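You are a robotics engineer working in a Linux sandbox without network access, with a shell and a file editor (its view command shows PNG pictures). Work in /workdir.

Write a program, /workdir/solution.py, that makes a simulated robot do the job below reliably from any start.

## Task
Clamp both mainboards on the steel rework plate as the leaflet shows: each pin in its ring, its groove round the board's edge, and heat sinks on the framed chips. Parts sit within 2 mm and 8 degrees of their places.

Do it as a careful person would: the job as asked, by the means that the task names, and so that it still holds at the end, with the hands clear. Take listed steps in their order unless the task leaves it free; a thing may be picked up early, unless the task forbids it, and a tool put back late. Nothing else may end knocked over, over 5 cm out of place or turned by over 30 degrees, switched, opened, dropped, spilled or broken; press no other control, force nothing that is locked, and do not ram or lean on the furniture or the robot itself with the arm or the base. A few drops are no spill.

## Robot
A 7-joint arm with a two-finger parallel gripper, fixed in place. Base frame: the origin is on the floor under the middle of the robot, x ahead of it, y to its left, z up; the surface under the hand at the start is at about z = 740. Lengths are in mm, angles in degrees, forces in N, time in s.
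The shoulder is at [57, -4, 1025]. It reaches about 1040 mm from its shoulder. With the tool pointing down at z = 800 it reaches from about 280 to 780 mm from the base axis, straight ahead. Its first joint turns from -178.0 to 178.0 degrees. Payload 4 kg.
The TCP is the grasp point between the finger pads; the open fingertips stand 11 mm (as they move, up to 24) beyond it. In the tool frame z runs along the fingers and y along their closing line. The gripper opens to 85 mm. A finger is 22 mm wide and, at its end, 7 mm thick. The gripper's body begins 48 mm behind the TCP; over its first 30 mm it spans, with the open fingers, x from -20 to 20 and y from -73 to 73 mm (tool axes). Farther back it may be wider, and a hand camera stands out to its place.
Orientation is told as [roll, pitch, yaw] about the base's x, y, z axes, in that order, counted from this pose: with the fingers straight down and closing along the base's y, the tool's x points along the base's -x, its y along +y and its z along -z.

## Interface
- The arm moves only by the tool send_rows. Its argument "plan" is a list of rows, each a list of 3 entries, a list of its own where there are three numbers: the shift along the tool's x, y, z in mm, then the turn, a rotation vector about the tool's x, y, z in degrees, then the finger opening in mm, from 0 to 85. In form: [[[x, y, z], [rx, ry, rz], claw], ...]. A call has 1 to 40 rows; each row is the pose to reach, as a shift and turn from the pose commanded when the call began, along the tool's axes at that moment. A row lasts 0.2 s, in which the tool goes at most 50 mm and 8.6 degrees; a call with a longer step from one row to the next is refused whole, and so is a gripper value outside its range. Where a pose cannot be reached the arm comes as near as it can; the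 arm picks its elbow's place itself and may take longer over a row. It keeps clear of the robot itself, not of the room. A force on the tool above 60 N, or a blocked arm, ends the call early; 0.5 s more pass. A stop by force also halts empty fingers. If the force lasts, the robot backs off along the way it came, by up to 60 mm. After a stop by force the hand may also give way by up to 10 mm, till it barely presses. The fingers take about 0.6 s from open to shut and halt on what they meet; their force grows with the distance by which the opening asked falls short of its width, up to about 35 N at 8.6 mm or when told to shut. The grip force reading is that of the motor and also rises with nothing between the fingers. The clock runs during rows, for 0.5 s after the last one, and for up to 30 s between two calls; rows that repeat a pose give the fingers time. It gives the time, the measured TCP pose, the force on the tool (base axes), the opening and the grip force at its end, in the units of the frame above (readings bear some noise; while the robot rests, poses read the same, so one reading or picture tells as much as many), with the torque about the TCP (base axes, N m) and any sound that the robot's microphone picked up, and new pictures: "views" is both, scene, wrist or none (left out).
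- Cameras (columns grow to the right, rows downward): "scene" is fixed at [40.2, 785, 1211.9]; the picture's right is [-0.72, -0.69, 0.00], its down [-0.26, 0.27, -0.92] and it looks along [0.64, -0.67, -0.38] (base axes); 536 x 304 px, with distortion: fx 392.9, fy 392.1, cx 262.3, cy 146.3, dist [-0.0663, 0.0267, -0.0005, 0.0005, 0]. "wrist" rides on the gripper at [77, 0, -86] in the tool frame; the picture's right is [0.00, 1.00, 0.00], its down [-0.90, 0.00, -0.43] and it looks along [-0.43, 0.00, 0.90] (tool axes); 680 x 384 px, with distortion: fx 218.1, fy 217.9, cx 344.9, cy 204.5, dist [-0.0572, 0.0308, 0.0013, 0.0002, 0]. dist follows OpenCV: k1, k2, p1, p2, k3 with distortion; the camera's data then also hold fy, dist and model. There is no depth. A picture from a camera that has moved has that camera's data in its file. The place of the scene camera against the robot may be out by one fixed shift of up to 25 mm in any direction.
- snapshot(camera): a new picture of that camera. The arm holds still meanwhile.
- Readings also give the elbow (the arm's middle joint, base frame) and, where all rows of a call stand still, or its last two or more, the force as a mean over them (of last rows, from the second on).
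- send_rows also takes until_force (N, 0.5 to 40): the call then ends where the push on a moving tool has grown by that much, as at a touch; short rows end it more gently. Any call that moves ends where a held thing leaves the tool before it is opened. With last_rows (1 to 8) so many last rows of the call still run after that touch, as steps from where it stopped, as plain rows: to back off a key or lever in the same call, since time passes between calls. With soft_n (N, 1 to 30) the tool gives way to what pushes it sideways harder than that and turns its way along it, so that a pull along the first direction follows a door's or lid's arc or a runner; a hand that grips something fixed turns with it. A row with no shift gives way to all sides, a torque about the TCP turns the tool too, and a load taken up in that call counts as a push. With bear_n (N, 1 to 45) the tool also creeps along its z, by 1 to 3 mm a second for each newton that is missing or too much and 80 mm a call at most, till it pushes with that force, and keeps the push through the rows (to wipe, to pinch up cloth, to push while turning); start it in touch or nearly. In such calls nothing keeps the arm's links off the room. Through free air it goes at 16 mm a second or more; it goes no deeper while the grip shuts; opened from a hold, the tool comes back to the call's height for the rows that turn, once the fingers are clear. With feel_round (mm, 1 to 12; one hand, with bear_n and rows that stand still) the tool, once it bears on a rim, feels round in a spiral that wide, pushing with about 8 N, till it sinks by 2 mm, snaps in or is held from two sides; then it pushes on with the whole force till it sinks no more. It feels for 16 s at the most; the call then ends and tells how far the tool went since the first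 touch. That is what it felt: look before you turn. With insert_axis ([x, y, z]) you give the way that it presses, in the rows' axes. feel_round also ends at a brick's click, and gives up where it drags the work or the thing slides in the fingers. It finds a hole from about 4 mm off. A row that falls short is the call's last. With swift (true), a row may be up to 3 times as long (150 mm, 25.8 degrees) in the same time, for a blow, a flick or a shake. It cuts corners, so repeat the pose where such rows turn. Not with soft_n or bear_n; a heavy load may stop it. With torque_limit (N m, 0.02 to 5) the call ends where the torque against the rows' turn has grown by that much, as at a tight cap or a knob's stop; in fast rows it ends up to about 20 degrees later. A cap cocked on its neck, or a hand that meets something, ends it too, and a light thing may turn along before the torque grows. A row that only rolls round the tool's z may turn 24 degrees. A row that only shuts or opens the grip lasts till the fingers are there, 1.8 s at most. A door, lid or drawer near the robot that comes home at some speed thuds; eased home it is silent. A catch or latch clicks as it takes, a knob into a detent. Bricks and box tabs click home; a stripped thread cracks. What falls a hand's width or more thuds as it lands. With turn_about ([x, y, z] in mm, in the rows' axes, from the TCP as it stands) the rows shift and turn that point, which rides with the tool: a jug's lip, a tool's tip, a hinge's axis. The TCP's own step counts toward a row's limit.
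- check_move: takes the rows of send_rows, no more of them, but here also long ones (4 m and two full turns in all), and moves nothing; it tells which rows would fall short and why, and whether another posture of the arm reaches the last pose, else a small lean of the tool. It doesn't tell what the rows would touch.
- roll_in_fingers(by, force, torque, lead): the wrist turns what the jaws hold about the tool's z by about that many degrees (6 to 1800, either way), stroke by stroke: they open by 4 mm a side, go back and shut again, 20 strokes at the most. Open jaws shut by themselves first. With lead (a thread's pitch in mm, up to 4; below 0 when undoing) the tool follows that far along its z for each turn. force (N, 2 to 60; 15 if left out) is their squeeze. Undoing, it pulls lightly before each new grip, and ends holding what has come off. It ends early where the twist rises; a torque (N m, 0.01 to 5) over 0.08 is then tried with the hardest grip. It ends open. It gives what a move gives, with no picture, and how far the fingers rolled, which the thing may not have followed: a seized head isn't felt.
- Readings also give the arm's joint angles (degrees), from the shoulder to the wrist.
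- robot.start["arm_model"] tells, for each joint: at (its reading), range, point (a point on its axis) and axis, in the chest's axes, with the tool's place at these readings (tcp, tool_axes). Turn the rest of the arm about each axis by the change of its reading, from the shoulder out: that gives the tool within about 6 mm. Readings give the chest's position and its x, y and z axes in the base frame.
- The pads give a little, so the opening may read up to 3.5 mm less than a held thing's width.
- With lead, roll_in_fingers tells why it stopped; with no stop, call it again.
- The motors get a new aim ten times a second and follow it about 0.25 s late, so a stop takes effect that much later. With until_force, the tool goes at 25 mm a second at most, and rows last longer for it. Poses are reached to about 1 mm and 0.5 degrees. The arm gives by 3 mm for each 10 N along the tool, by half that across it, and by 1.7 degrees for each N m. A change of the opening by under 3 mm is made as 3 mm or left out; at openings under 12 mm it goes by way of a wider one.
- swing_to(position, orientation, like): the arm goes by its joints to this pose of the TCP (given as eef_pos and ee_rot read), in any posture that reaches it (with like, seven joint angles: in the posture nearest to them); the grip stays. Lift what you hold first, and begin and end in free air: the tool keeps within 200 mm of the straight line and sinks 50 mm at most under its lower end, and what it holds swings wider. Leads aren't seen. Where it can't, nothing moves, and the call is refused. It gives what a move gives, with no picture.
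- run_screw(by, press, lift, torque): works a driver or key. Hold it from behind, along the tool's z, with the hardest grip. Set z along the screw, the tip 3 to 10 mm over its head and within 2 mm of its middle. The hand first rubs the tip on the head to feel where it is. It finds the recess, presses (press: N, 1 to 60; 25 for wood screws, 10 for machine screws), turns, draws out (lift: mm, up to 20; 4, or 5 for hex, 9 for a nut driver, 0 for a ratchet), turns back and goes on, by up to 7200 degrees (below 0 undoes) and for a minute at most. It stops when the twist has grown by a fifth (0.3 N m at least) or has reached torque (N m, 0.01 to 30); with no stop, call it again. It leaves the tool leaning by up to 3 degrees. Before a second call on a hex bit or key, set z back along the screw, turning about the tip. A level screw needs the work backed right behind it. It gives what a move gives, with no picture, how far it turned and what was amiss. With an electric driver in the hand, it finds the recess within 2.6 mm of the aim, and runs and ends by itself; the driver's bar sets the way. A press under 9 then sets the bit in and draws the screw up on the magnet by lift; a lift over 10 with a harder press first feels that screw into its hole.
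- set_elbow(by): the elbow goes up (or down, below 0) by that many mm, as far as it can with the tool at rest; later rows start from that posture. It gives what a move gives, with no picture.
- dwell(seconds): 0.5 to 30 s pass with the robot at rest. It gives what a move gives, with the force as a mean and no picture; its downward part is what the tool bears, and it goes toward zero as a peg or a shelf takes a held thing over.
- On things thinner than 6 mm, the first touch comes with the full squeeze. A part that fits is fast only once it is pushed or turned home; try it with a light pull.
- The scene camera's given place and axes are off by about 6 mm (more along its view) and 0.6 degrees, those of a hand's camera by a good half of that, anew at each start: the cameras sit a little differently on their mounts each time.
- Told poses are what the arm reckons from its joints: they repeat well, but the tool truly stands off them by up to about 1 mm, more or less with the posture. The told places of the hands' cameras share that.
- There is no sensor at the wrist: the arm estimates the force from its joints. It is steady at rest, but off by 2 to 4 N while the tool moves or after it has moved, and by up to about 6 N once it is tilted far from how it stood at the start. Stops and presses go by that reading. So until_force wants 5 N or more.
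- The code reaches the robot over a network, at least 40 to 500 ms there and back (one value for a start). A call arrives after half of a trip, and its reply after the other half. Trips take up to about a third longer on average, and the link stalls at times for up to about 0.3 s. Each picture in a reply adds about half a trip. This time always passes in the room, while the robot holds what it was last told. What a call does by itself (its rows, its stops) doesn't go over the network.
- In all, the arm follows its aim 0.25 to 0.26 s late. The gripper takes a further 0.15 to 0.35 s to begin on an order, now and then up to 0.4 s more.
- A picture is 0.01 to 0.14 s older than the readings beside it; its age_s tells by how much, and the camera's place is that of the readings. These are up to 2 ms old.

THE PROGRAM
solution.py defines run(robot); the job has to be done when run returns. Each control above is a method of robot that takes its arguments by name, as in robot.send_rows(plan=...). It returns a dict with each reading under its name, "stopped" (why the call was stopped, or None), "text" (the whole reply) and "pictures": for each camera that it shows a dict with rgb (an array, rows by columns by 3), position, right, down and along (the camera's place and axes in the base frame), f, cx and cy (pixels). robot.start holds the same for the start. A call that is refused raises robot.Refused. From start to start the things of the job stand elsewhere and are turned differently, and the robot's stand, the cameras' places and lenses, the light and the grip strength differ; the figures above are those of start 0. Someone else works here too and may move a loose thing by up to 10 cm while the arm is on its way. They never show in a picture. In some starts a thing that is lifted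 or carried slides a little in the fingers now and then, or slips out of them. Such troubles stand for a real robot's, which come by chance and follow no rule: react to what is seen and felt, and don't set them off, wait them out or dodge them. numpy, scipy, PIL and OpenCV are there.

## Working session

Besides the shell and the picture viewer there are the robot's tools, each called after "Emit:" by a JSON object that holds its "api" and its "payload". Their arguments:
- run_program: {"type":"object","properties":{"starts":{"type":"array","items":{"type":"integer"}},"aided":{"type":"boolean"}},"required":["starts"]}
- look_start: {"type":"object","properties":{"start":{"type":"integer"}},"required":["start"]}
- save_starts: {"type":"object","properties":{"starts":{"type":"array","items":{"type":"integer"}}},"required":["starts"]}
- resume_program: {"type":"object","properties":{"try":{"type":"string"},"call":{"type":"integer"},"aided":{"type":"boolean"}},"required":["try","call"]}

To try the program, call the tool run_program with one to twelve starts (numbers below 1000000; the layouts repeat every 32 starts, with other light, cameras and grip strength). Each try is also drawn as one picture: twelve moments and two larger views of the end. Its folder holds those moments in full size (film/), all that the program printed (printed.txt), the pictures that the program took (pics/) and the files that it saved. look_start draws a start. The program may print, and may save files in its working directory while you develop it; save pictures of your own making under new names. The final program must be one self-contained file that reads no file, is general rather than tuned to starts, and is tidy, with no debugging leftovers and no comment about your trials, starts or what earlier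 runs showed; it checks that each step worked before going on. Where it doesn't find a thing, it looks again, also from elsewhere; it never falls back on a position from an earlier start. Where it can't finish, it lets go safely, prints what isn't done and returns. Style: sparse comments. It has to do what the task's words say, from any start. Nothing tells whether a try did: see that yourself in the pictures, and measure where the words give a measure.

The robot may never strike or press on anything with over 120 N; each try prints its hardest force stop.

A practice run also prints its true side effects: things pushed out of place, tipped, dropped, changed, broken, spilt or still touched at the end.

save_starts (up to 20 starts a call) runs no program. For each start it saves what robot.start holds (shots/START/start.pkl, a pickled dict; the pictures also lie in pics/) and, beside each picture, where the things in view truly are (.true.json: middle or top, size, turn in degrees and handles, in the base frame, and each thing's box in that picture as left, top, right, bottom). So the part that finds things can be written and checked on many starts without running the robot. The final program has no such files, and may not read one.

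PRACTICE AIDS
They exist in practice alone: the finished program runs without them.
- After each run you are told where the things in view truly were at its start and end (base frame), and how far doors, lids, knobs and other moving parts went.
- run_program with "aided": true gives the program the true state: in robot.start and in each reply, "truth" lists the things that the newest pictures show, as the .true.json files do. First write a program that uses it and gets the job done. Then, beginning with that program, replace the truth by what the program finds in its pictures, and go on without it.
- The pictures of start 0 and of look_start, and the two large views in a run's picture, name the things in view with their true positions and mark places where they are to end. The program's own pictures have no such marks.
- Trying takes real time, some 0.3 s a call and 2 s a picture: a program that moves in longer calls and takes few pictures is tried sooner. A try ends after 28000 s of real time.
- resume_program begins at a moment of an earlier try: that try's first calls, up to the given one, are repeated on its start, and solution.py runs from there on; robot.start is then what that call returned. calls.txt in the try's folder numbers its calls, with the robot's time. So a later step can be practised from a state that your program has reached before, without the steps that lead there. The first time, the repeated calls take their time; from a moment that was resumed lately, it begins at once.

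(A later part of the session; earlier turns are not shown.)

```bash
cd /workdir; cat src/c_arm.py src/d_plan.py
```

```text
@cache
def hand_points(opening):
    """Points on the outside of the hand, in the tool frame."""
    tip, half = tip_length(opening), opening / 2
    finger = np.vstack([
        lattice(np.linspace(-9, 9, 5), [half, half + 3.5, half + 7], [tip]),
        lattice([-11, 11], [half, half + 7], tip - vec(2, 8, 14, 20, 28, 37)),
        lattice([-7, 0, 7], [half + 12], tip - vec(5, 10, 20, 30)),
        lattice([-14, 0, 14], [half + 8, half + 24], [tip - 38]),
        lattice([-20, 0, 20], [10, 30, 50 + half / 2], [-35, -48, -78])])
    round_ = np.radians(np.arange(0, 360, 30))
    wrist = np.vstack([np.c_[46 * np.cos(round_), 46 * np.sin(round_), np.full(12, z)] for z in (-80, -130, -200, -310)])
    camera = np.vstack([lattice([x], np.linspace(-26, 26, 5), [z]) for x, z in ((58, -92), (79, -82), (100, -73), (110, -100))])
    return np.vstack([finger, finger * [1, -1, 1], wrist, camera])


class Arm:
    """Moves the tool along checked paths and keeps the commanded pose."""

    def __init__(self, robot):
        self.robot = robot
        model = robot.start["arm_model"]
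        joints = np.array(model["point"]) + robot.start["chest position"]
        tcp = np.array(model["tcp"]) + robot.start["chest position"]
        self.shoulder = vec(*joints[0, :2], joints[1, 2])
        self.upper, self.fore, self.hand = np.linalg.norm(np.diff([joints[1], joints[3], joints[5], tcp], axis=0), axis=1)
        self.read(robot.start)
        self.aim, self.claw = self.pose, 85.0

    def read(self, reply):
        self.reply = reply
        self.pose = Pose(vec(*reply["eef_pos"]), Rotation.from_euler("xyz", reply["ee_rot"], degrees=True).as_matrix() @ TOOL_DOWN)
        self.opening = reply["opening"]

    def joints(self, pose):
        """Joint angles with the elbow straight up, or None where they lack a margin to their limits."""
        w = pose.p - self.hand * pose.R[:, 2] - self.shoulder
        d = np.linalg.norm(w)
        bend = np.degrees(np.arccos(np.clip((d * d - self.upper ** 2 - self.fore ** 2) / (2 * self.upper * self.fore), -1, 1)))
        if not 19 < bend < 138:
            return None
        lift = np.degrees(np.arccos(w[2] / d) - np.arcsin(self.fore * np.sin(np.radians(bend)) / d))
        M = (rz(heading(w)) @ spin([0, lift + bend, 0])).T @ pose.R
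        q = vec(heading(w), lift, 0, bend, -heading(M[:, 2]), angle_between(M[:, 2], UP), wrap(heading(M[2]), 360))
        return q if abs(q[4]) < 130 and 14 < q[5] < 110 and abs(q[6]) < 158 else None

    @staticmethod
    def line(a, b, long_way=False, step=45.0):
        """Poses from a (left out) to b, with lean and yaw changing evenly."""
        leans = [align(-UP, x.R[:, 2]) for x in (a, b)]
        yaws = [heading((lean.T @ x.R @ TOOL_DOWN)[:, 0]) for lean, x in zip(leans, (a, b))]
        la, lb = map(rotvec, leans)
        turn = wrap(yaws[1] - yaws[0])
        if long_way:
            turn -= np.copysign(360, turn)
        n = int(np.ceil(max(np.linalg.norm(b.p - a.p) / step, (abs(turn) + np.linalg.norm(lb - la)) / 7.8, 1e-6)))
        return [Pose(a.p + t * (b.p - a.p), spin(la + t * (lb - la)) @ rz(yaws[0] + t * turn) @ TOOL_DOWN)
                for t in np.arange(1, n + 1) / n]

    def route(self, a, b, free):
        """A path from a to b that the joints can follow and on which free(pose) holds."""
        def via(x, rise, pull):
            out = x.p[:2] - self.shoulder[:2]
            inner = vec(*(self.shoulder[:2] + out * (1 - pull + pull * 500 / np.linalg.norm(out))), x.p[2] + rise)
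            return Pose(inner, x.R)

        def upright(x):
            return Pose(x.p, align(x.R[:, 2], -UP) @ x.R)

        detours = [([a], [b])]
        for rise, pull in ((15, 0.3), (30, 0.6), (40, 1.0)):
            detours.append(([a, via(a, rise, pull)], [via(b, rise, pull), b]))
        va, vb = via(a, 50, 1.0), via(b, 50, 1.0)
        detours.append(([a, va, upright(va)], [upright(vb), vb, b]))
        for (head, tail), long_way in itertools.product(detours, (False, True)):
            stops = head + tail
            path = [x for i in range(len(stops) - 1) for x in self.line(stops[i], stops[i + 1], long_way and i == len(head) - 1)]
            q = [self.joints(x) for x in path]
            if any(x is None for x in q[1:]):
                continue
            q = [x for x in [self.joints(a)] + q if x is not None]
            if np.abs(np.diff(q, axis=0)).max(initial=0) < 40 and all(free(x) for x in path[:-1]):
                return path
        return None

    def follow(self, path, claw=None, look=False, **options):
        """Runs along the poses; returns False if a force ended the move early."""
        self.claw = self.claw if claw is None else float(np.clip(claw, 0, 85))
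        while path:
            start, rows = self.aim, []
            for x in path[:40]:
                rel = start.inverse() @ x
                if np.linalg.norm(rotvec(rel.R)) > 165:
                    break
                rows.append([rel.p.tolist(), rotvec(rel.R).tolist(), self.claw])
            last, part, path = path[len(rows) - 1], path[:len(rows)], path[len(rows):]
            self.read(self.robot.send_rows(plan=rows, views="wrist" if look and not path else "none", **options))
            if self.reply["stopped"] or np.linalg.norm(self.pose.p - last.p) > 6:
                nearest = min([start] + part, key=lambda x: np.linalg.norm(x.p - self.pose.p))
                steady = np.linalg.norm(rotvec(nearest.R.T @ self.pose.R)) < 1
                self.aim = Pose(self.pose.p, nearest.R if steady else self.pose.R)
                return False
            self.aim = last
        if "until_force" not in options:
            lag = self.aim.inverse() @ self.pose
            self.aim = self.aim.nudged(0.25 * np.r_[lag.p, rotvec(lag.R)])
        return True

    def swing(self, goal):
        euler = Rotation.from_matrix(goal.R @ TOOL_DOWN).as_euler("xyz", degrees=True)
        self.read(self.robot.swing_to(position=goal.p.tolist(), orientation=euler.tolist(), like=self.joints(goal).tolist()))
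        self.aim = goal if np.linalg.norm(self.pose.p - goal.p) < 4 else self.pose



@dataclass(eq=False)
class Grip:
    """The tool's pose in a thing's frame, and the width between the pads."""
    tool: Pose
    width: int

    @staticmethod
    def of(kind, R, reach, shift=0.0):
        """The grip whose fingertips pass the thing's middle by reach."""
        width = round(np.ptp(kind.hull() @ R[:, 1]))
        return Grip(Pose(R @ [shift, 0, reach - tip_length(width)], R), width)


@dataclass
class Plan:
    """From one pose of a thing to another, with the fingers' spare width at both."""
    grip: Grip
    start: Pose
    start_spare: int
    end: Pose
    end_spare: int


# By family: the sides to grip from with their costs, the tool's leans, and the fingertips' reaches.
GRIPS = {"board": ({90: 0, 270: 0, 0: 5, 180: 5}, range(-20, 21, 4), (3.7, 2.7, 1.9, 1.0)),
         "pin": ({0: 0, 180: 0, 90: 8, 270: 8}, range(-20, 21, 5), (-0.5, -2, -3.5)),
         "sink": ({90: 0, 270: 0, 0: 1, 180: 1}, (0,), (-0.5, -1.5, -2.3))}
SYMMETRY = {"board": 360, "pin": 15, "sink": 180}


class Planner:
    """Chooses grips and viewpoints that the arm can reach without touching anything."""

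    def __init__(self, arm, site):
        self.arm, self.site = arm, site

    def bearing(self, point):
        return heading(point - self.arm.shoulder)

    def hover(self, hand, solid):
        """The hand drawn up between its fingers until the solid (in the tool frame) is at travel level."""
        out = unit(UP - hand.R[2, 1] * hand.R[:, 1])
        return hand.shifted(out * max(self.site.travel_level + 2 - hand(solid)[:, 2].min(), 0) / out[2])

    def free(self, hand, solid):
        points = hand(solid)
        margin = np.clip(-0.08 * solid[:, 2], 0, None)
        return points[:, 2].min() > self.site.travel_level - 3 and (self.site.leaflet.gap(points) - margin).min() > 2

    def reachable(self, hand):
        return all(self.arm.joints(hand.shifted(rise * UP)) is not None for rise in (0, 40))

    def effort(self, hand, before):
        """The wrist's turn from before to hand, and more where it ends near its stop."""
        a, b = (wrap(x.yaw - self.bearing(x.p)) for x in (hand, before))
        return abs(a - b) + 3 * max(abs(a) - 120, 0)

    def room(self, hand, width, boxes, spares):
        """The most spare width that the fingers may have, and their gaps to the boxes and to the floor."""
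        def gap(opening, solids):
            local = hand_points(opening)
            points, margin = hand(local), np.clip(-0.08 * local[:, 2], 0, None)
            return min((x - margin).min() for x in [points[:, 2] - self.site.table] * (solids is tops) + [s.gap(points) for s in solids])

        tops = self.site.tops()
        boxes = [box for box in boxes if box is self.site.leaflet or box.gap(hand.p) < 170]
        shut, floor = gap(width, boxes), gap(width, tops)
        for spare in spares:
            wide, wide_floor = gap(width + spare, boxes), gap(width + spare, tops)
            if wide > 1.5 and wide_floor > min(floor - 0.1, 1.5):
                break
        return spare, min(shut, wide), min(floor, wide_floor)

    def take(self, thing, pose, grip, boxes, margin):
        """The fingers' spare width for taking the thing with that grip, or None where it can't be done."""
        hand = pose @ grip.tool
        if not self.reachable(hand):
            return None
        spare, gap, floor = self.room(hand, grip.width, boxes, (12, 8, 5, 3))
        flat = thing.kind.family == "board" and margin < 1
        return spare if gap > margin and floor > (-1 if flat else 0.8) else None

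    def direct(self, thing, place):
        """A plan that takes the thing straight to its place, or None."""
        kind, boxes, end = thing.kind, self.site.obstacles(thing), self.site.plate @ self.site.target(place)
        (sides, leans, reaches), options = GRIPS[kind.family], []
        for side, lean, reach in itertools.product(sides, leans, reaches):
            grip = Grip.of(kind, rz(side) @ spin([0, lean, 0]) @ TOOL_DOWN, reach)
            hand = end @ grip.tool
            if self.reachable(hand):
                spare, gap, floor = self.room(hand, grip.width, boxes, (8, 5, 3, 2))
                cost = sides[side] + 0.6 * abs(lean) + 2 * (reaches[0] - reach) + 15 * max(0.8 - gap, 0)
                if floor > 1 and gap > -2:
                    options.append((cost, gap, grip, spare))
        best_gap = max((x[1] for x in options), default=0)
        starts = [thing.pose.turned(rz(a)) for a in range(0, 360, SYMMETRY[kind.family])]
        ways = [(cost + 0.02 * (self.effort(start @ grip.tool, self.arm.aim) + self.effort(end @ grip.tool, start @ grip.tool)),
                 start, grip, spare) for cost, gap, grip, spare in options if gap > min(best_gap - 0.15, 0.4) for start in starts]
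        ways.sort(key=lambda x: x[0])
        settled = np.linalg.norm(thing.pose.p - end.p) < 5
        for margin in (1.5, 0.5, min(best_gap - 1, 0)) if settled else (1.5, 0.5):
            for _, start, grip, end_spare in ways:
                if spare := self.take(thing, start, grip, boxes, margin):
                    return Plan(grip, start, spare, end, end_spare)
        return None

    def free_spots(self, thing):
        """Clear spots on the mat in easy reach, the nearest first."""
        site = self.site
        x, y = site.mat.half[:2] - 35
        spots = site.mat.pose(lattice(np.arange(-x, x, 15), np.arange(-y, y, 15), [3]))
        room = np.min([box.gap(spots) for box in site.obstacles(thing) + site.tops()[1:]], axis=0)
        out = np.linalg.norm((spots - self.arm.shoulder)[:, :2], axis=1)
        cost = 12 * np.maximum(60 - room, 0) + 3 * np.maximum(abs(out - 500) - 70, 0) + 0.3 * np.linalg.norm(spots - thing.pose.p, axis=1)
        return [spots[i] for i in np.argsort(cost)[:30:6] if room[i] > 22]

    def restage(self, thing):
        """A plan that sets a small part on a clear spot, turned as far toward upright as one move allows, or None."""
        kind, boxes, spots = thing.kind, self.site.obstacles(thing), self.free_spots(thing)
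        on_end = kind.round and abs(thing.pose.R[2, 2]) > 0.7
        sides = [rz(a) for a in range(0, 360, 30 if on_end else 90)] + [spin([a, 0, 0]) for a in (90, -90)]
        ways = []
        for side, lean in itertools.product(sides, range(-180, 180, 5)):
            R = side @ spin([0, lean, 0]) @ TOOL_DOWN
            slant = angle_between(thing.pose.R @ R[:, 2], -UP)
            if slant > 52:
                continue
            grips = [(3 * abs(shift) - 4 * reach, Grip.of(kind, R, reach, shift)) for reach in (4, 2.5, 1, -0.5, -2) for shift in (0, -6, 6)]
            for tilt in range(-50, 51, 5):
                attitude = spin([0, tilt, 0]) @ TOOL_DOWN @ R.T
                rest = kind.at_rest(attitude)
                if (fall := turn_between(attitude, rest)) < 27:
                    cost = 2 * angle_between(rest[:, 2], UP) + 1.2 * fall + 0.25 * (slant + abs(tilt))
                    ways += [(cost + extra, grip, attitude) for extra, grip in grips]
        ways.sort(key=lambda x: x[0])
        take = cache(lambda grip, margin: self.take(thing, thing.pose, grip, boxes, margin))
        for margin, (_, grip, attitude) in itertools.product((1.5, 0.2, -1), ways):
            if take(grip, margin) and (end := self.set_down(kind, grip, attitude, spots, boxes, thing.pose @ grip.tool)):
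                return Plan(grip, thing.pose, take(grip, margin), end, 10)
        return None

    def set_down(self, kind, grip, attitude, spots, boxes, before):
        """A pose of that attitude on one of the spots in which the hand can let go of the thing, or None."""
        for spot in spots:
            ends = [Pose(spot + kind.depth(attitude) * UP, rz(yaw) @ attitude) for yaw in range(0, 360, 20)]
            ends = [end for end in ends if self.reachable(end @ grip.tool)]
            for end in sorted(ends, key=lambda x: self.effort(x @ grip.tool, before) + abs(self.arm.joints(x @ grip.tool)[4]))[:5]:
                _, gap, floor = self.room(end @ grip.tool, grip.width, boxes, (10,))
                if floor < 1.2:
                    break
                if gap > 6:
                    return end
        return None

    def viewpoints(self, point, slant, earlier, solid):
        """Poses from which the camera sees the point closely, at about that slant and unlike the earlier views, the best first."""
        bearing, found = self.bearing(point), []
        seen = [unit(point - view.camera.p) for view in earlier]
        angles = [(8, 0), (38, 0)] + [(ahead, side) for ahead in (2, 18) for side in (-46, -33, 33, 46)]
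        yaws = [self.arm.aim.yaw - 180] + [bearing + a for a in range(45, 316, 30)]
        for yaw, tilt in itertools.product(yaws, (0, 10, 20, 30)):
            R = tool(yaw, tilt, bearing)
            height = self.site.travel_level + 2 - ((solid - CAMERA) @ R[2]).min() - point[2]
            for ahead, side in angles:
                sight = unit(R @ [-np.tan(np.radians(ahead)), np.tan(np.radians(side)), 1])
                if sight[2] < -0.5:
                    hand = Pose(point + sight * height / sight[2] - R @ CAMERA, R)
                    novelty = min([angle_between(sight, x) for x in seen] + [62])
                    travel = 0.08 * self.effort(hand, self.arm.aim) + 0.02 * np.linalg.norm(hand.p - self.arm.aim.p)
                    found.append((travel + 0.4 * tilt + 0.1 * ahead + 1.2 * abs(angle_between(sight, -UP) - slant) - novelty, hand))
        return [hand for _, hand in sorted(found, key=lambda x: x[0])]
```

```bash
cd /workdir; cat src/e_job.py
```

```text
@dataclass
class Held:
    """A thing in the fingers: its pose in the tool frame, and where the tool can put it back."""
    kind: Kind
    offset: Pose
    width: int
    home: Pose


class Hand:
    """Moves that keep clear of the work and watch the grip."""

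    def __init__(self, robot, site):
        self.arm, self.site = Arm(robot), site
        self.planner = Planner(self.arm, site)
        self.mount, self.held = np.zeros(6), None

    def view(self):
        return View(self.arm.reply["pictures"]["wrist"], self.arm.pose, self.arm.opening, self.mount)

    def solid(self, claw=None):
        """Points of the hand, with its fingers as they are and as asked, and of what it holds."""
        if self.held:
            return np.vstack([hand_points(self.held.width), self.held.offset(self.held.kind.hull())])
        return np.vstack([hand_points(round(x)) for x in (self.arm.claw, claw or self.arm.claw)])

    def move(self, path, claw=None, **options):
        done = self.arm.follow(path, claw, **options)
        if self.held and (self.arm.opening < self.held.width - 3.7 or self.arm.reply["grip_force"] < 2):
            self.held = None
            raise Failed("a part slipped out of the fingers")
        return done

    def straight(self, goal, step=45.0, rest=0, **options):
        return self.move(self.arm.line(self.arm.aim, goal, step=step) + [goal] * rest, **options)

    def set_claw(self, claw):
        self.move([self.arm.aim] * 2, claw)

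    def rise(self):
        goal = self.planner.hover(self.arm.aim, self.solid())
        if np.linalg.norm(goal.p - self.arm.aim.p) > 1.5 and not self.straight(goal, step=6):
            raise Failed("the hand is caught")

    def go(self, goals, claw=None):
        """Travels to the first of the goals that has a clear way, and gives the view from there."""
        arm, planner, solid = self.arm, self.planner, self.solid(claw)
        start = planner.hover(arm.aim, solid)
        for goal in goals:
            if arm.joints(goal) is None or not planner.free(goal, solid):
                continue
            for on_the_way in (claw, None):
                body = self.solid(on_the_way)
                if path := arm.route(start, goal, lambda x: planner.free(x, body)):
                    path = [start] + path if start.p[2] > arm.aim.p[2] + 2 else path
                    if on_the_way != claw:
                        path = [goal] if self.move(path) else None
                    if not (path and self.move(path + [goal] * 2, claw, look=True)):
                        raise Failed("the arm was stopped on its way")
                    return self.view()
        raise Failed("the arm has no clear way")

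    def look_at(self, point, slant, earlier=()):
        return self.go(self.planner.viewpoints(point, slant, earlier, self.solid(85)), 85)

    def feel(self, goal, overshoot=4.0):
        """Comes straight down over goal until it touches something."""
        for _ in range(3):
            before = self.arm.pose.p[2]
            above = goal.at_height(self.arm.aim.p[2] - 1)
            if self.move([above] + self.arm.line(above, goal.shifted(-overshoot * UP), step=1), until_force=5, look=True):
                raise Failed("nothing was felt where a surface should be")
            if self.arm.pose.p[2] < goal.p[2] + 2 or before - self.arm.pose.p[2] < 0.6:
                break

    def grasp(self, thing, plan):
        """From the hover over a thing, comes down round it and grips."""
        grip, goal = plan.grip, plan.start @ plan.grip.tool
        for _ in range(2):
            if self.straight(goal, step=4, rest=1, until_force=7) or np.linalg.norm(self.arm.pose.p - goal.p) < 1.5:
                break
        else:
            raise Failed("the fingers met something on their way down")
        self.set_claw(grip.width - 5)
        note("   gripped", self.arm.opening, self.arm.reply["grip_force"], goal.local(self.arm.pose.p))  # dev
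        if not grip.width - 3.6 < self.arm.opening < grip.width + 1.5:
            self.set_claw(grip.width + plan.start_spare)
            raise Failed("the fingers did not close on the part as planned")
        self.site.loose.remove(thing)
        self.held = Held(thing.kind, Pose(self.arm.pose.local(plan.start.p) * [1, 0, 1], grip.tool.R.T), grip.width, goal)

    def release(self, spare):
        """Lets go and rises; gives the pose in which the thing was left."""
        held, self.held = self.held, None
        pose = self.arm.pose @ held.offset
        self.set_claw(held.width + spare)
        return pose

    def set_down(self, goal, spare):
        """Sets the held thing down with the tool at goal, as a loose thing."""
        kind = self.held.kind
        self.rise()
        self.go([self.planner.hover(goal, self.solid())])
        self.straight(goal.shifted(7 * UP), step=4, until_force=7)
        self.feel(goal, 7)
        self.site.loose.append(Thing(kind, Pose(self.release(spare).p, np.eye(3))))
        self.rise()

    def come_clear(self):
        """Puts back what is held, or else lets it go as low as it can, and rises."""
        if self.held:
            try:
                self.set_down(self.held.home, 8)
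            except Failed:
                if self.held:
                    self.straight(self.arm.aim.at_height(self.site.table), step=3, until_force=7)
                    self.release(8)
        self.rise()


class Job:
    def __init__(self, robot):
        self.site = Site()
        self.hand = Hand(robot, self.site)
        self.arm, self.planner = self.hand.arm, self.hand.planner
        self.surveys, self.placings = 0, Counter()

    def find_mat(self):
        site, views = self.site, [self.hand.view()]
        for y in (0, 300, -300, None):
            try:
                site.find_mat(views)
                break
            except Failed:
                if y is None:
                    raise
                self.arm.swing(Pose(vec(420, y, 1080), tool(180)))
                self.hand.move([self.arm.aim], look=True)
                views.append(self.hand.view())
        site.find_leaflet([])
        self.arm.swing(Pose(vec(440, site.mat.pose.p[1], 980), tool(180)))

    def survey(self):
        """Looks over the mat and round it, from other points each time."""
        site, views = self.site, []
        shift = rz(137 * self.surveys) @ [30 * min(self.surveys, 1), 0, 0]
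        self.surveys += 1
        for x, y in ((-150, 180), (60, 180), (60, -180), (-150, -180)):
            point = site.mat.pose([x, y, 217]) + shift
            views.append(self.hand.go([Pose(point - [back, 0, 0], tool(180, tilt)) for back in (0, 50) for tilt in range(0, 26, 5)], 85))
        return views

    def prepare(self):
        """Finds the work place, and calibrates the camera on the plate and its height by touch."""
        site, hand = self.site, self.hand
        overview = self.survey()
        site.find_mat(overview)
        site.find_leaflet(overview)
        site.find_plate(overview)
        middle, close = site.plate.p, []
        bearing = self.planner.bearing(middle)
        for n, yaw in enumerate(range(60, 301, 60)):
            height, side = ((150, 45), (190, -45))[n % 2]
            goals = [Pose(middle + (height + more) * UP - R @ (CAMERA + [-30, side, 0]), R)
                     for more in (0, 40) for R in (tool(bearing + yaw + turn) for turn in (0, 20, -20))]
            close.append(hand.go(goals, 85))
        site.calibrate(close)
        site.find_loose(overview)
        spots = site.plate(lattice([0], [0, -25, 25, -45, 45], [0]))
        spot = max(spots, key=lambda p: min(45, *(box.gap(p) for box in site.obstacles())))
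        goal = Pose(spot + tip_length(16) * UP, tool(bearing + 180))
        hand.go([self.planner.hover(goal, hand_points(16))], 16)
        hand.straight(goal.shifted(10 * UP), step=4, until_force=7)
        hand.feel(goal, 10)
        site.level = self.arm.pose.p[2] - tip_length(self.arm.opening)
        note("level", site.level)  # dev
        hand.rise()
        site.calibrate(close)
        site.find_mat(overview)
        site.find_leaflet(overview)
        site.find_loose(overview)

    def look_again(self):
        site, views = self.site, self.survey()
        try:
            site.track_plate(views)
        except Failed:
            site.find_plate(views)
            site.track_plate(views)
        site.find_loose(views)

    def inspect(self, thing):
        """Finds a loose thing's kind and pose from close by, with more views while there is doubt."""
        site, point, views, found = self.site, thing.pose.p, [], None
        others = site.small_things(thing)
        if thing.kind.family == "board":
            for slant in (0, 35, 35):
                views.append(self.hand.look_at(point, slant, views).without(others))
            found = recognise_board(thing.kind, views, point, site.level + vec(4.5, -3, -9))
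        else:
            for n in range(7):
                views.append(self.hand.look_at(point, 35 if n < 3 else 48, views).without(others))
                if n >= 1 + (thing.kind in WARM_KINDS):
                    found, margin = recognise(thing.kind.colour, views, point, site.floors)
                    if margin > (0.2 if found and found.pose.tilt < 10 else 0.5) or (n > 2 and not found):
                        break
        if not found:
            site.loose.remove(thing)
            raise Failed(f"no {thing.kind.colour} {thing.kind.family} is where one was seen")
        thing.kind, thing.pose, thing.sure = found.kind, found.pose, True

    def pick(self, thing, plan):
        """Grips the thing after a last look at it. False if it has moved since the plan was made."""
        hand, claw = self.hand, plan.grip.width + plan.start_spare
        hover = self.planner.hover(plan.start @ plan.grip.tool, hand_points(plan.grip.width))
        if not in_sight(thing, hand.go([hover], claw).without(self.site.small_things(thing))):
            before = thing.pose
            self.inspect(thing)
            if np.linalg.norm(thing.pose.p - before.p) > 2:
                return False
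            hand.go([hover], claw)
        hand.grasp(thing, plan)
        if thing.kind.family == "board" and abs(thing.pose.p[2] - self.site.level - 3.7) < 1.2:
            self.site.stands.append(Box(thing.pose.at_height(self.site.level - 2), vec(14, 24, 4)))
        if thing.kind.round:
            self.unhook(thing)
        hand.rise()
        return True

    def unhook(self, pin):
        """Slides a gripped pin off a board's edge, so that it can be lifted."""
        for board in self.site.placed.keys() & BOARDS:
            pose = self.site.plate @ self.site.placed[board]
            local = pose.local(pin.pose.p)
            beyond = abs(local[:2]) - board.kind.size[:2] / 2
            if 0 < beyond.max() < 9 and pin.pose.p[2] < self.site.level + 10:
                out = pose.R[:, beyond.argmax()] * np.sign(local[beyond.argmax()])
                self.hand.held.home = self.arm.aim.shifted((12 - beyond.max()) * out)
                self.hand.straight(self.hand.held.home, step=2)

    def gauge(self, place, rest=None):
        """Measures the plate and the held thing in one picture; gives the place's pose and the thing's pose relative to it.
        With rest, the thing is known to be that far above its place."""
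        view, held = self.hand.view(), self.hand.held
        pose = self.arm.pose @ held.offset
        target = self.site.track_plate([view], [Thing(held.kind, pose)]) @ self.site.target(place)
        if rest is not None:
            pose = pose.at_height(target.p[2] + rest)
        board = held.kind.family == "board"
        pose = held.kind.top.search([view], pose, 6, 0.4, (-2, 0, 2) if board else (0,))[0]
        pose, share = held.kind.top.fit([view], pose, [1, 1, 1, 1, 1, 1] if board else [1, 1, FIRM, FIRM, FIRM, FIRM])
        before = held.offset  # dev
        if share < 0.4:
            note("   gauge failed", share)  # dev
            raise Failed(f"the {place.name} doesn't sit in the fingers as it should")
        held.offset = self.arm.pose.inverse() @ pose
        error = target.inverse() @ pose
        note("   gauge", "in hand", held.offset.p - before.p, "error", error.p, rotvec(error.R), "share %.2f" % share)  # dev
        return target, error

    def holding_at(self, pose):
        """The tool's pose with the held thing at that pose."""
        return pose @ self.hand.held.offset.inverse()

    def seat(self, place):
        """Lowers a board onto its pegs or a heat sink into its frame, anew while it lands on top of them."""
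        hand, sink = self.hand, place.kind.family == "sink"
        target, _ = self.gauge(place)
        for _ in range(5):
            hand.straight(self.holding_at(target.shifted(7 * UP)), step=4, rest=2, until_force=7, look=True)
            target, _ = self.gauge(place)
            hand.feel(self.holding_at(target))
            target, error = self.gauge(place)
            height = error.p[2]
            if sink and height < 0.6:
                target, error = self.gauge(place, 0)
            if height < 0.6 and abs(error.p[:2]).max() < 0.75:
                return
            if sink:
                target, error = self.gauge(place, RIM - SEAT)
            hand.straight(self.arm.aim.shifted(5 * UP), step=3)
        hand.feel(self.holding_at(target))

    def clamp(self, place):
        """Sets a pin on the plate outside its ring and slides it in, so that its groove takes the board's edge."""
        hand = self.hand
        target, _ = self.gauge(place)
        outside = self.holding_at(target.shifted(8 * target.R[:, 0]))
        hand.straight(outside.shifted(6 * UP), step=4, until_force=7)
        hand.feel(outside)
        target, error = self.gauge(place, 0)
        level = self.arm.pose.p[2] - 0.2
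        for _ in range(3):
            for out, step in ((4.5, 2), (0.35, 1)):
                path = self.arm.line(self.arm.aim, self.holding_at(target.shifted(out * target.R[:, 0])).at_height(level), step=step)
                if out < error.p[0] or step == 1:
                    hand.move(path + path[-1:] * (step == 1), until_force=7, look=step == 1)
            target, error = self.gauge(place, 0)
            if error.p[0] < 0.85 and abs(error.p[1]) < 0.7:
                return
            hand.straight(self.arm.aim.shifted(3 * target.R[:, 0]), step=1.5)
        hand.straight(self.arm.aim.shifted(-3 * target.R[:, 0]), step=1, until_force=7)

    def measure(self, place, views, plate):
        """A placed thing's pose in the plate's frame, or None if it doesn't show there."""
        site, kind = self.site, place.kind
        others = [Thing(x.kind, plate @ pose) for x, pose in site.placed.items() if x is not place and x.board]
        views = [view.without(others if kind.family == "board" else []) for view in views]
        pose = kind.top.search(views, plate @ site.placed[place], 5, 0.5)[0]
        pose, share = kind.top.fit(views, pose, [1, 1, 0.5, FIRM, FIRM, FIRM] if kind.round else [1, 1, 0.5, 2, 2, 2])
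        error = (plate @ site.target(place)).inverse() @ pose  # dev
        note("   audit", place.name, error.p, rotvec(error.R), "share %.2f" % share)  # dev
        return plate.inverse() @ pose if share > 0.4 else None

    def sits_well(self, place, pose):
        """After two tries for the best fit, less will do: still well within the leaflet's 2 mm and 8 degrees."""
        if pose is None:
            return False
        error = self.site.target(place).inverse() @ pose
        shift, height, turn = (1.2, 0.55, 3.5) if self.placings[place] < 3 else (1.5, 1.0, 6)
        return np.linalg.norm(error.p[:2]) < shift and abs(error.p[2]) < height and (place.kind.round or turn_between(error.R, np.eye(3)) < turn)

    def audit(self, board):
        """Checks a board and all that is on it; what is amiss in two pairs of views counts as loose again."""
        site, views = self.site, []
        doubtful = [place for place in site.placed if board in (place, place.board)]
        for _ in range(2):
            for _ in range(2):
                views.append(self.hand.look_at(site.plate(board.pose.p) + 5 * UP, 33, views))
            plate = site.track_plate(views[-2:])
            poses = {place: self.measure(place, views, plate) for place in doubtful}
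            doubtful = [place for place in doubtful if not self.sits_well(place, poses[place])]
            site.placed.update({place: pose for place, pose in poses.items() if place not in doubtful})
            if not doubtful:
                return
        for place in doubtful:
            note("AMISS", place.name)  # dev
            if place is not board or not any(x.board is board for x in site.placed):
                last = site.placed.pop(place)
                site.loose.append(Thing(place.kind, site.plate @ (poses[place] or last), poses[place] is not None))

    def choose(self, place):
        """The loose thing to handle next for a place: one that is in the way, or else the nearest that may suit."""
        site = self.site
        spot = Box(site.plate @ site.target(place), place.kind.size / 2)
        things = [x for x in site.loose if x.kind is place.kind]
        things = things or [x for x in site.loose if not x.sure and x.kind in WARM_KINDS and place.kind in WARM_KINDS]
        if not things:
            raise Failed(f"no part is in sight for the {place.name}")
        thing = min(things, key=lambda x: (x.failures, spot.gap(x.pose.p)))
        return next((x for x in site.loose if x is not thing and x.kind.family != "board" and spot.gap(x.pose.p) < 24), thing), thing

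    def advance(self, place):
        """One step toward filling a place: a close look at a thing, setting it aside upright, or placing it."""
        site, hand = self.site, self.hand
        thing, wanted = self.choose(place)
        note("==", place.name, thing.kind.colour, thing.kind.size[0], thing.pose.p, thing.sure)  # dev
        if not thing.sure:
            self.inspect(thing)
            return
        plan = thing is wanted and thing.pose.tilt < 50 and self.planner.direct(thing, place)
        if not plan:
            self.set_aside(thing)
            return
        note("   plan", plan.grip.tool.p, "yaw %.0f" % (plan.start @ plan.grip.tool).yaw, plan.start_spare, plan.end_spare)  # dev
        if not self.pick(thing, plan):
            return
        outside = plan.end.shifted(8 * place.kind.round * plan.end.R[:, 0])
        hand.go([self.planner.hover(self.holding_at(outside), hand.solid())])
        (self.clamp if place.kind.round else self.seat)(place)
        site.placed[place] = site.plate.inverse() @ hand.release(plan.end_spare)
        self.placings[place] += 1
        hand.rise()
        self.audit(place.board or place)

    def set_aside(self, thing):
        """Moves a thing to a clear spot; where the fingers have no room for that, turns to its neighbours."""
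        near = [x for x in self.site.loose if x is not thing and np.linalg.norm(x.pose.p - thing.pose.p) < thing.kind.size[1] / 2 + 45]
        if unsure := [x for x in near if not x.sure]:
            self.inspect(unsure[0])
            return
        for other in [thing] + near:
            if plan := other.kind.family != "board" and self.planner.restage(other):
                note("   restage", plan.grip.tool.p, "slants %.0f %.0f" % (180 - (plan.start @ plan.grip.tool).tilt, 180 - (plan.end @ plan.grip.tool).tilt), "end tilt %.0f" % plan.end.tilt, plan.end.p)  # dev
                if self.pick(other, plan):
                    self.hand.set_down(plan.end @ plan.grip.tool, plan.end_spare)
                return
        thing.failures += 1
        if thing.failures > 1:
            raise Failed(f"the fingers can't get at a {thing.kind.colour} {thing.kind.family}")

    def open_places(self):
        return [place for place in PLACES if place not in self.site.placed]

    def work(self):
        self.find_mat()
        for tries_left in (2, 1, 0):
            try:
                self.prepare()
                break
            except Failed as trouble:
                note("TROUBLE", trouble)  # dev
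                if not tries_left:
                    raise
                self.hand.rise()
        steps, stale, checked = Counter(), False, False
        while not checked:
            place = next(iter(self.open_places()), None)
            steps[place] += 1
            if steps[place] > 30:
                raise Failed("too many tries")
            try:
                if stale:
                    self.hand.come_clear()
                    self.look_again()
                    stale = False
                if place:
                    self.advance(place)
                else:
                    for board in BOARDS:
                        self.audit(board)
                    checked = not self.open_places()
            except Failed as trouble:
                print(f"Looking again: {trouble}.")
                steps[place] += 2
                stale = True

    def withdraw(self):
        self.hand.come_clear()
        point = vec(440, self.arm.aim.p[1], 960)
        self.hand.go([Pose(point, tool(180)), self.arm.aim.at_height(960)], 85)


def run(robot):
    robot = Logged(robot)  # dev
    job = Job(robot)
    robot.job = job  # dev
    try:
        job.work()
        print("Both boards are clamped and all heat sinks are in place.")
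    except (Failed, robot.Refused) as trouble:
        print(f"Stopped: {trouble}. Not done: {', '.join(place.name for place in job.open_places()) or 'the last check'}.")
    finally:  # dev
        robot.save()  # dev
    try:
        if job.site.leaflet:
            job.withdraw()
    except (Failed, robot.Refused) as trouble:
        print(f"The hand could not withdraw: {trouble}.")
    robot.save(True)  # dev
```

```bash
cd /workdir; ls dev runs shots | head -120; cat dev/build.py dev/devhead.py dev/lib.py dev/ed.py
```

```text
dev:
ba.py
ba2.py
base.py
build.py
cal.pkl
camlib.py
devhead.py
e1.py
e2.py
e3.py
e4.py
e5.py
ed.py
fine.py
fix16.npy
lib.py
t_rec.py
t_site.py
view.py

runs:
002_start1
004_start0
005_start16
006_start16
007_start16
008_start10
008_start20
008_start27
008_start28
008_start29
008_start4
009_start16
010_start16

shots:
0
1
10
11
12
13
14
15
16
17
18
19
2
20
21
22
23
24
25
26
27
28
29
3
30
31
4
5
6
7
8
9
import glob,sys
src=''.join(open(f).read() for f in sorted(glob.glob('/workdir/src/*.py')))
if sys.argv[1:]==['final']:
    src=''.join(l for l in src.splitlines(True) if not l.rstrip().endswith('# dev'))
else:
    src+=open('/workdir/dev/devhead.py').read()
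    for f in sys.argv[1:]: src+='\n\n'+open(f).read()
compile(src,'solution.py','exec')
open('/workdir/solution.py','w').write(src); print(len(src.splitlines()),'lines')


import pickle, time
np.set_printoptions(precision=2, suppress=True, linewidth=200)
STATE = {"call": 0, "clock": 0.0}


def note(*a):
    print("[%d %.0f]" % (STATE["call"], STATE["clock"]), *a)


class Logged:
    def __init__(self, robot):
        self.r, self.start, self.Refused, self.log, self.job = robot, robot.start, robot.Refused, [], None

    def __getattr__(self, name):
        def call(**k):
            STATE["call"] += 1
            d = getattr(self.r, name)(**k)
            STATE["clock"] = d.get("clock", 0)
            e = {a: b for a, b in d.items() if a != "pictures"}
            e.update(call=STATE["call"], name=name, opts={a: b for a, b in k.items() if a != "plan"}, pic=bool(d.get("pictures")))
            if self.job:
                h, s = self.job.hand, self.job.site
                aim = self.job.arm.aim
                if "plan" in k:
                    aim = aim.nudged(np.r_[k["plan"][-1][0], k["plan"][-1][1]])
                    e["claw"], e["rows"] = k["plan"][-1][2], len(k["plan"])
                e.update(aim=(aim.p, aim.R), mount=h.mount.copy(), level=s.level, plate=s.plate and (s.plate.p, s.plate.R),
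                         held=h.held and (h.held.kind.colour, h.held.kind.size[0], h.held.offset.p, h.held.offset.R),
                         placed={PLACES.index(x): (p.p, p.R) for x, p in s.placed.items()})
            self.log.append(e)
            if d.get("stopped") and ("until_force" not in k or "force on the tool" not in d["stopped"]):
                note("STOP", d["stopped"])
            if d.get("sound"):
                note("SOUND", d["sound"])
            return d
        return call

    def save(self, last=False):
        pickle.dump(self.log, open("log.pkl", "wb"))
        if last:
            note("END")
            print(" " * 3000)
import glob,pickle,time,sys,json
for _f in sorted(glob.glob('/workdir/src/*.py')): exec(compile(open(_f).read(),_f,'exec'))
def note(*a):
    if VERB: print(*a)
VERB=True
np.set_printoptions(precision=2,suppress=True,linewidth=200)
def hand_of(d): return Pose(vec(*d["eef_pos"]), Rotation.from_euler("xyz", d["ee_rot"], degrees=True).as_matrix() @ TOOL_DOWN)
def load(run,mount=None):
    L=pickle.load(open(f'/workdir/runs/{run}/log.pkl','rb')); mount=np.zeros(6) if mount is None else mount
    return [(t,View(d['pictures']['wrist'],hand_of(d),d['opening'],mount),d) for t,d in L if 'wrist' in d.get('pictures',{}) and 'eef_pos' in d]
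def mont(ims,cols,out='/tmp/a.png'):
    ims=[np.clip(i,0,255).astype(np.uint8) for i in ims]; ims=[np.dstack([i]*3) if i.ndim==2 else i for i in ims]
    h=max(i.shape[0] for i in ims); w=max(i.shape[1] for i in ims)
    ims=[cv2.copyMakeBorder(np.ascontiguousarray(i),0,h-i.shape[0],0,w-i.shape[1],0) for i in ims]
    while len(ims)%cols: ims.append(ims[0]*0)
    cv2.imwrite(out,np.vstack([np.hstack(ims[i:i+cols]) for i in range(0,len(ims),cols)])[...,::-1])
def crop(v,P,half=30,sc=4,pts=(),txt=''):
    u=np.round(v.project(np.array(P,float))).astype(int); u=np.clip(u,0,[679,383])
    im=cv2.copyMakeBorder(v.rgb,half,half,half,half,0)[u[1]:u[1]+2*half,u[0]:u[0]+2*half]
    im=cv2.resize(im,None,fx=sc,fy=sc,interpolation=cv2.INTER_CUBIC)
    for k,Q in enumerate(pts):
        for q in (v.project(Q) if Q.shape[-1]==3 else Q).reshape(-1,2):
            cv2.circle(im,tuple(np.round(((q-u+half+.5)*sc-.5)*16).astype(int)),14,[(255,0,255),(0,255,0),(255,255,0)][k%3],-1,16,4)
    cv2.putText(im,txt,(2,12),0,.42,(255,255,0),1,16)
    return im
from PIL import Image
def logof(run):
    L=pickle.load(open(f'/workdir/runs/{run}/log.pkl','rb'))
    F=sorted(glob.glob(f'/workdir/runs/{run}/pics/*_wrist.png'),key=lambda f:int(f.split('/')[-1].split('_')[0]))
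    P=[e for e in L if e['pic']]
    for e,f in zip(P[::-1],F[::-1]): e['file']=f[:-4]
    return L
def viewof(run,e,mount=None):
    f=e['file']
    j=json.load(open(f+'.json')); j['rgb']=np.array(Image.open(f+'.png').convert('RGB'))
    return View(j,hand_of(e),e['opening'],e['mount'].copy() if mount is None else mount)
def calls(run,a,b):
    for e in logof(run):
        if a<=e['call']<=b and 'eef_pos' in e:
            h=hand_of(e); aim=Pose(*e['aim'])
            near=[(t['name'][:8],t['centre'],t['yaw'],t['tilt']) for t in e.get('truth',[]) if np.hypot(*(np.array(t['centre'][:2])-h.p[:2]))<14]
            print(e['call'],e['clock'],'r',e.get('rows'),'c',e.get('claw'),h.p,'yaw%.0f'%wrap(h.yaw-180),'lag',h.p-aim.p,rotvec(h.R@aim.R.T).round(1),'F',e['force'],e['opening'],e['grip_force'],(e['stopped'] or '')[:18],near if e['pic'] else '')
def sub(f,a,b,n=1):
    f='/workdir/src/'+f if '/' not in f else f
    s=open(f).read(); assert s.count(a)>=1,(f,a); open(f,'w').write(s.replace(a,b) if n==0 else s.replace(a,b,n))
```

View /workdir/start0/pics/000_scene.png

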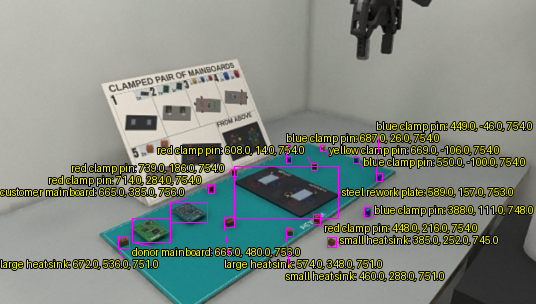

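View /workdir/start0/pics/000_wrist.png

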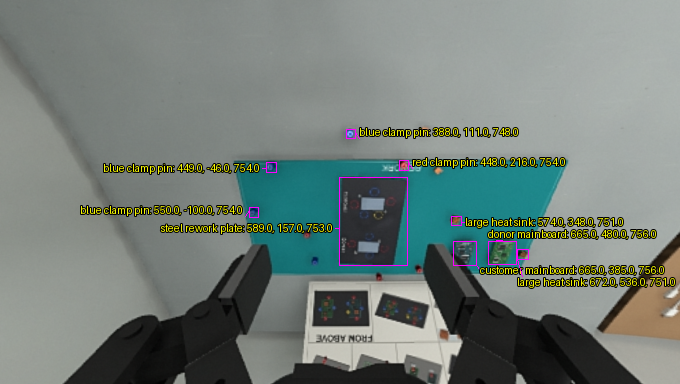

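```bash
cd /workdir; grep -v blob runs/010_start16/printed.txt | cut -c1-190 | head -120
```

```text
[0 0] leaflet [153.5   0.   -3. ] 0.0 450 mat [586.    65.25 743.  ] 0.0 [145.5  333.75   3.  ]
[5 18] leaflet [177.16  21.1   -3.  ] 1.0 217 mat [590.5  66.  743. ] 0.0 [148.5 336.    3. ]
[5 18] plate [(array([582.25,  70.75, 752.  ]), np.float64(93.0), np.float64(0.14)), (array([578.25,  68.75, 752.  ]), np.float64(-90.0), np.float64(0.3))]
[10 37] calibrate 40 [ 0.6   0.59 -5.96 -0.29 -0.05  0.34] [575.23  65.7  752.  ] -90.06558321360885 0.17461172589121696 0.827683615819209
[10 37]    boards grey [(array([565.73, 118.47, 755.  ]), np.float32(1.9)), (array([563.71,   8.6 , 755.  ]), np.float32(1.63)), (array([664.87, 235.58, 755.  ]), np.float32(2.47)), (array([
[10 37]    boards green [(array([665.89, 330.45, 755.  ]), np.float32(2.42))]
[13 49] level 751.7671898220098
[14 51] calibrate 43 [ 0.6   0.49 -5.74 -0.29 -0.05  0.34] [575.23  65.7  751.77] -90.06380612934079 0.17751114253896952 0.8258003766478342
[14 51] leaflet [179.02  18.84  -3.  ] 0.7500000000000001 219.5 mat [589.75  65.25 742.77] 0.0 [149.25 338.25   3.  ]
[14 51]    boards grey [(array([565.71, 118.45, 754.77]), np.float32(1.9)), (array([563.67,   8.64, 754.77]), np.float32(1.63)), (array([664.87, 235.58, 754.77]), np.float32(2.47)), (array([
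[14 51]    boards green [(array([665.93, 330.46, 754.77]), np.float32(2.42))]
[14 51] == customer board grey 46.0 [664.91 235.55 754.77] False
[17 59]    board grey [np.float64(0.61), np.float64(0.34), np.float64(0.25)] [665.31 236.36 755.93] yaw -90.1 tilt 0.3 share 0.68
[17 59] == customer board grey 46.0 [665.31 236.36 755.93] True
[17 59]    plan [ 0.    0.   17.89] yaw -0 12 8
[20 70]    gripped 46.0 17.7 [ 0.39  0.18 -0.38]
[22 74]    plate moved [-0.1   0.03  0.63] -0.10 share 0.86
[22 74]    gauge in hand [ 0.48 -1.73 -1.58] error [-0.96  0.31 26.42] [-0.05  0.63  0.05] share 0.66
[23 76]    plate moved [-0.16 -0.01  0.83] -0.02 share 0.87
[23 76]    gauge in hand [ 0.29  0.61 -0.37] error [0.21 0.19 6.98] [ 0.13 -0.06  0.01] share 0.67
[24 79]    plate moved [ 0.07 -0.05  0.55] -0.02 share 0.83
[24 79]    gauge in hand [-0.03 -0.09  0.32] error [-0.25  0.29  1.24] [ 0.15 -0.08  0.04] share 0.68
[26 82]    plate moved [0.06 0.02 0.77] 0.03 share 0.86
[26 82]    gauge in hand [-0.04 -0.09 -0.15] error [-0.21 -0.04  7.26] [ 0.19 -0.14  0.03] share 0.67
[27 86]    plate moved [-0.01 -0.12  0.96] -0.02 share 0.84
[27 86]    gauge in hand [-0.07  0.18 -0.24] error [-0.13  0.18  1.02] [0.1  0.38 0.05] share 0.66
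[29 89]    plate moved [-0.09 -0.16  0.83] 0.00 share 0.87
[29 89]    gauge in hand [ 0.01 -0.22 -0.06] error [ 0.05 -0.05  7.1 ] [-0.15 -0.07  0.  ] share 0.67
[31 94]    plate moved [-0.05  0.1   0.81] 0.01 share 0.83
[31 94]    gauge in hand [-0.21 -0.34  0.58] error [-0.24  0.13  0.84] [-0.04 -0.02  0.09] share 0.66
[33 97]    plate moved [ 0.24 -0.17  0.56] 0.04 share 0.86
[33 97]    gauge in hand [-0.01  0.42 -0.4 ] error [ 0.01 -0.67  7.19] [ 0.05 -0.02  0.07] share 0.67
[35 102]    plate moved [-0.03 -0.07  0.85] -0.01 share 0.84
[35 102]    gauge in hand [-0.5  0.1  0.2] error [-0.12 -0.12  0.52] [-0.55  1.48  0.14] share 0.67
[39 110]    plate moved [-0.34  0.5  -0.31] 0.20 share 0.41
[39 110]    audit customer board [ 0.61 -0.27  0.95] [ 0.07 -0.77 -0.2 ] share 0.62
[41 115]    plate moved [ 0.66 -0.27  0.51] -0.21 share 0.59
[41 115]    audit customer board [-0.13 -0.36  0.25] [-0.05  0.16  0.02] share 0.51
[41 115] == donor board green 46.0 [666.09 330.46 754.77] False
[44 125]    board green [np.float64(0.57), np.float64(0.29), np.float64(0.31)] [664.78 330.65 755.76] yaw -90.1 tilt 0.7 share 0.50
[44 125] == donor board green 46.0 [664.78 330.65 755.76] True
[44 125]    plan [ 0.    0.   17.89] yaw -0 12 8
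[47 136]    gripped 46.0 17.9 [ 0.14  0.05 -0.26]
[49 141]    plate moved [-1.41 -0.06 -0.47] -0.07 share 0.77
[49 141]    gauge in hand [ 0.9  -1.45 -1.17] error [ 0.39  1.69 26.73] [-0.46  0.98  0.07] share 0.75
[50 144]    plate moved [ 0.24  0.04 -0.42] 0.04 share 0.70
[50 144]    gauge in hand [0.37 0.23 0.25] error [0.02 0.63 5.72] [0.03 0.15 0.11] share 0.66
[51 147]    plate moved [-0.06 -0.   -0.54] -0.03 share 0.68
[51 147]    gauge in hand [-0.32 -0.12  0.01] error [-0.14  0.44  1.72] [-0.49 -0.08  0.02] share 0.75
[53 150]    plate moved [-0.03 -0.13 -0.38] 0.02 share 0.71
[53 150]    gauge in hand [ 0.1  -0.01 -0.17] error [-0.12  0.07  7.55] [-0.02  0.47  0.04] share 0.79
[54 153]    plate moved [-0.14  0.18 -0.47] 0.02 share 0.66
[54 153]    gauge in hand [ 0.13 -0.16  0.02] error [-0.16  0.51  1.81] [-0.22 -0.19 -0.01] share 0.75
[56 156]    plate moved [ 0.02  0.   -0.46] -0.06 share 0.74
[56 156]    gauge in hand [ 0.01  0.12 -0.1 ] error [ 0.41 -0.6   6.8 ] [-0.28 -0.3   0.04] share 0.75
[59 162]    plate moved [ 0.2  -0.02 -0.29] 0.01 share 0.68
[59 162]    gauge in hand [ 0.38  0.11 -0.29] error [-0.17  0.7   1.95] [ 0.35  0.15 -0.13] share 0.75
[61 166]    plate moved [-0.06 -0.02 -0.11] 0.07 share 0.70
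[61 166]    gauge in hand [ 0.06 -0.07 -0.25] error [ 0.51 -0.21  6.69] [-0.01 -0.13 -0.21] share 0.76
[62 168]    plate moved [ 0.   -0.21 -0.25] -0.04 share 0.69
[62 168]    gauge in hand [-0.23  0.01  0.1 ] error [0.21 0.71 1.94] [ 0.08 -0.28 -0.12] share 0.75
[64 172]    plate moved [-0.01 -0.04 -0.41] -0.01 share 0.73
[64 172]    gauge in hand [-0.09  0.19  0.22] error [ 0.21 -0.61  6.57] [-0.32  0.28 -0.09] share 0.76
[66 177]    plate moved [-0.12  0.03 -0.46] -0.02 share 0.66
[66 177]    gauge in hand [ 0.22 -0.33  0.3 ] error [-0.18  0.62  1.63] [ 0.13 -0.3  -0.05] share 0.76
[72 189]    plate moved [0.88 0.74 0.09] 0.17 share 0.41
[72 189]    audit donor board [-0.45 -0.44  0.86] [ 0.    0.22 -0.18] share 0.79
[74 195]    plate moved [-0.1 -0.3  0.5] -0.23 share 0.53
[74 195]    audit donor board [-0.13  0.09  0.18] [-0.08 -1.2   0.14] share 0.64
[74 195] == yellow pin of the customer board yellow 15.0 [ 636.77 -163.95  753.77] False
[77 203]    recognise yellow 15.0 [ 638.44 -163.73  753.78] up [0. 0. 1.] miss 0.25/0.26 margin 1.80 views 3
[77 203] == yellow pin of the customer board yellow 15.0 [ 638.44 -163.73  753.78] True
[77 203]    plan [ 0.    0.   24.85] yaw -123 12 2
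[78 205]    in sight 0.43
[80 209]    gripped 14.8 18.5 [ 0.08 -0.01 -0.07]
[82 214]    plate moved [ 0.5  -0.02  0.24] 0.05 share 0.77
[82 214]    gauge in hand [-0.58 -1.07  0.  ] error [ 6.39  1.32 28.58] [ 0.    0.   -0.16] share 0.96
[84 218]    plate moved [-0.35  0.82  0.65] -0.06 share 0.68
[84 218]    gauge in hand [-0.78 -0.31  1.07] error [ 7.86 -0.61 -0.  ] [ 0.   0.  -0.2] share 0.92
[86 222]    plate moved [-0.26 -0.35  0.58] 0.05 share 0.68
[86 222]    gauge in hand [ 0.85  0.13 -1.24] error [ 1.97  0.59 -0.  ] [ 0.    0.   -0.25] share 0.92
[88 226]    plate moved [0.01 0.23 0.82] -0.03 share 0.71
[88 226]    gauge in hand [ 0.06 -0.19  0.07] error [ 0.52 -0.37 -0.  ] [ 0.    0.   -0.22] share 0.88
[92 233]    plate moved [0.28 0.03 0.69] 0.46 share 0.39
[92 233]    audit customer board [-0.33 -0.22  0.  ] [-0.62  0.26 -0.18] share 0.55
[92 233]    audit yellow pin of the customer board [ 0.89 -0.39  0.05] [ 0.    0.   -0.22] share 1.00
[92 233] == blue pin of the customer board blue 15.0 [470.93 168.29 753.77] False
[94 238]    recognise blue 15.0 [471.65 168.47 754.39] up [0. 0. 1.] miss 0.14/0.28 margin 1.20 views 2
[94 238] == blue pin of the customer board blue 15.0 [471.65 168.47 754.39] True
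[94 238]    plan [ 0.    0.   24.85] yaw -91 12 2
[95 240]    in sight 0.36
[97 245]    gripped 14.8 18.1 [ 0.16 -0.45 -0.66]
[99 249]    plate moved [-0.46 -0.3   0.58] -0.48 share 0.72
[99 249]    gauge in hand [-0.57 -0.7   0.  ] error [ 8.34  0.83 27.25] [ 0.1 -0.1  0.5] share 1.00
[101 253]    plate moved [0.38 0.01 0.79] 0.00 share 0.72
[101 253]    gauge in hand [-0.18 -0.19  1.54] error [ 7.19  0.38 -0.  ] [ 0.  -0.1 -0. ] share 1.00
[103 257]    plate moved [-0.03 -0.14  0.87] 0.01 share 0.75
[103 257]    gauge in hand [ 0.1  -0.14 -0.68] error [0.51 0.32 0.  ] [ 0.   -0.1  -0.01] share 1.00
[107 265]    plate moved [ 0.22 -0.17  0.87] 0.26 share 0.52
[107 265]    audit customer board [-0.42 -0.15 -0.05] [-0.35 -0.38 -0.09] share 0.65
[107 265]    audit yellow pin of the customer board [ 0.73 -0.15  0.02] [ 0.    0.   -0.22] share 1.00
[107 265]    audit blue pin of the customer board [0.94 0.11 0.34] [ 0.   -0.1  -0.01] share 1.00
[107 265] == blue pin of the customer board blue 15.0 [740.2   36.18 753.77] False
[109 272]    recognise blue 15.0 [739.35  35.58 753.8 ] up [0. 0. 1.] miss 0.19/0.25 margin 1.20 views 2
[109 272] == blue pin of the customer board blue 15.0 [739.35  35.58 753.8 ] True
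[109 272]    plan [ 0.    0.   24.85] yaw -100 12 2
[110 276]    in sight 0.32
[112 280]    gripped 14.8 17.4 [-0.31  0.11  0.25]
[114 285]    plate moved [ 0.06 -0.05  0.12] -0.08 share 0.71
[114 285]    gauge in hand [-0.91 -1.23 -0.  ] error [ 8.99 -1.05 27.62] [-0.    0.1   0.11] share 1.00
[116 289]    plate moved [-0.08  0.37  0.56] 0.06 share 0.67
[116 289]    gauge in hand [0.34 0.12 0.08] error [ 7.96 -0.05  0.  ] [-0.    0.1   0.06] share 1.00
[118 293]    plate moved [ 0.07 -0.11  0.2 ] -0.06 share 0.53
[118 293]    gauge in hand [-0.17  0.05 -0.04] error [ 0.41 -0.04 -0.  ] [-0.    0.1   0.11] share 1.00
[122 301]    plate moved [ 0.66 -0.13  0.96] 0.12 share 0.54
[122 301]    audit customer board [-0.32 -0.1  -0.09] [-0.5   0.13 -0.01] share 0.68
[122 301]    audit yellow pin of the customer board [ 0.19 -0.27 -0.02] [ 0.    0.   -0.22] share 1.00
[122 301]    audit blue pin of the customer board [ 0.34 -0.01  0.31] [ 0.   -0.1  -0.01] share 0.98
[122 301]    audit blue pin of the customer board [ 0.08 -0.17  0.33] [-0.    0.1   0.11] share 0.85
[122 301] == red pin of the customer board red 15.0 [709.71 -11.71 753.77] False
```

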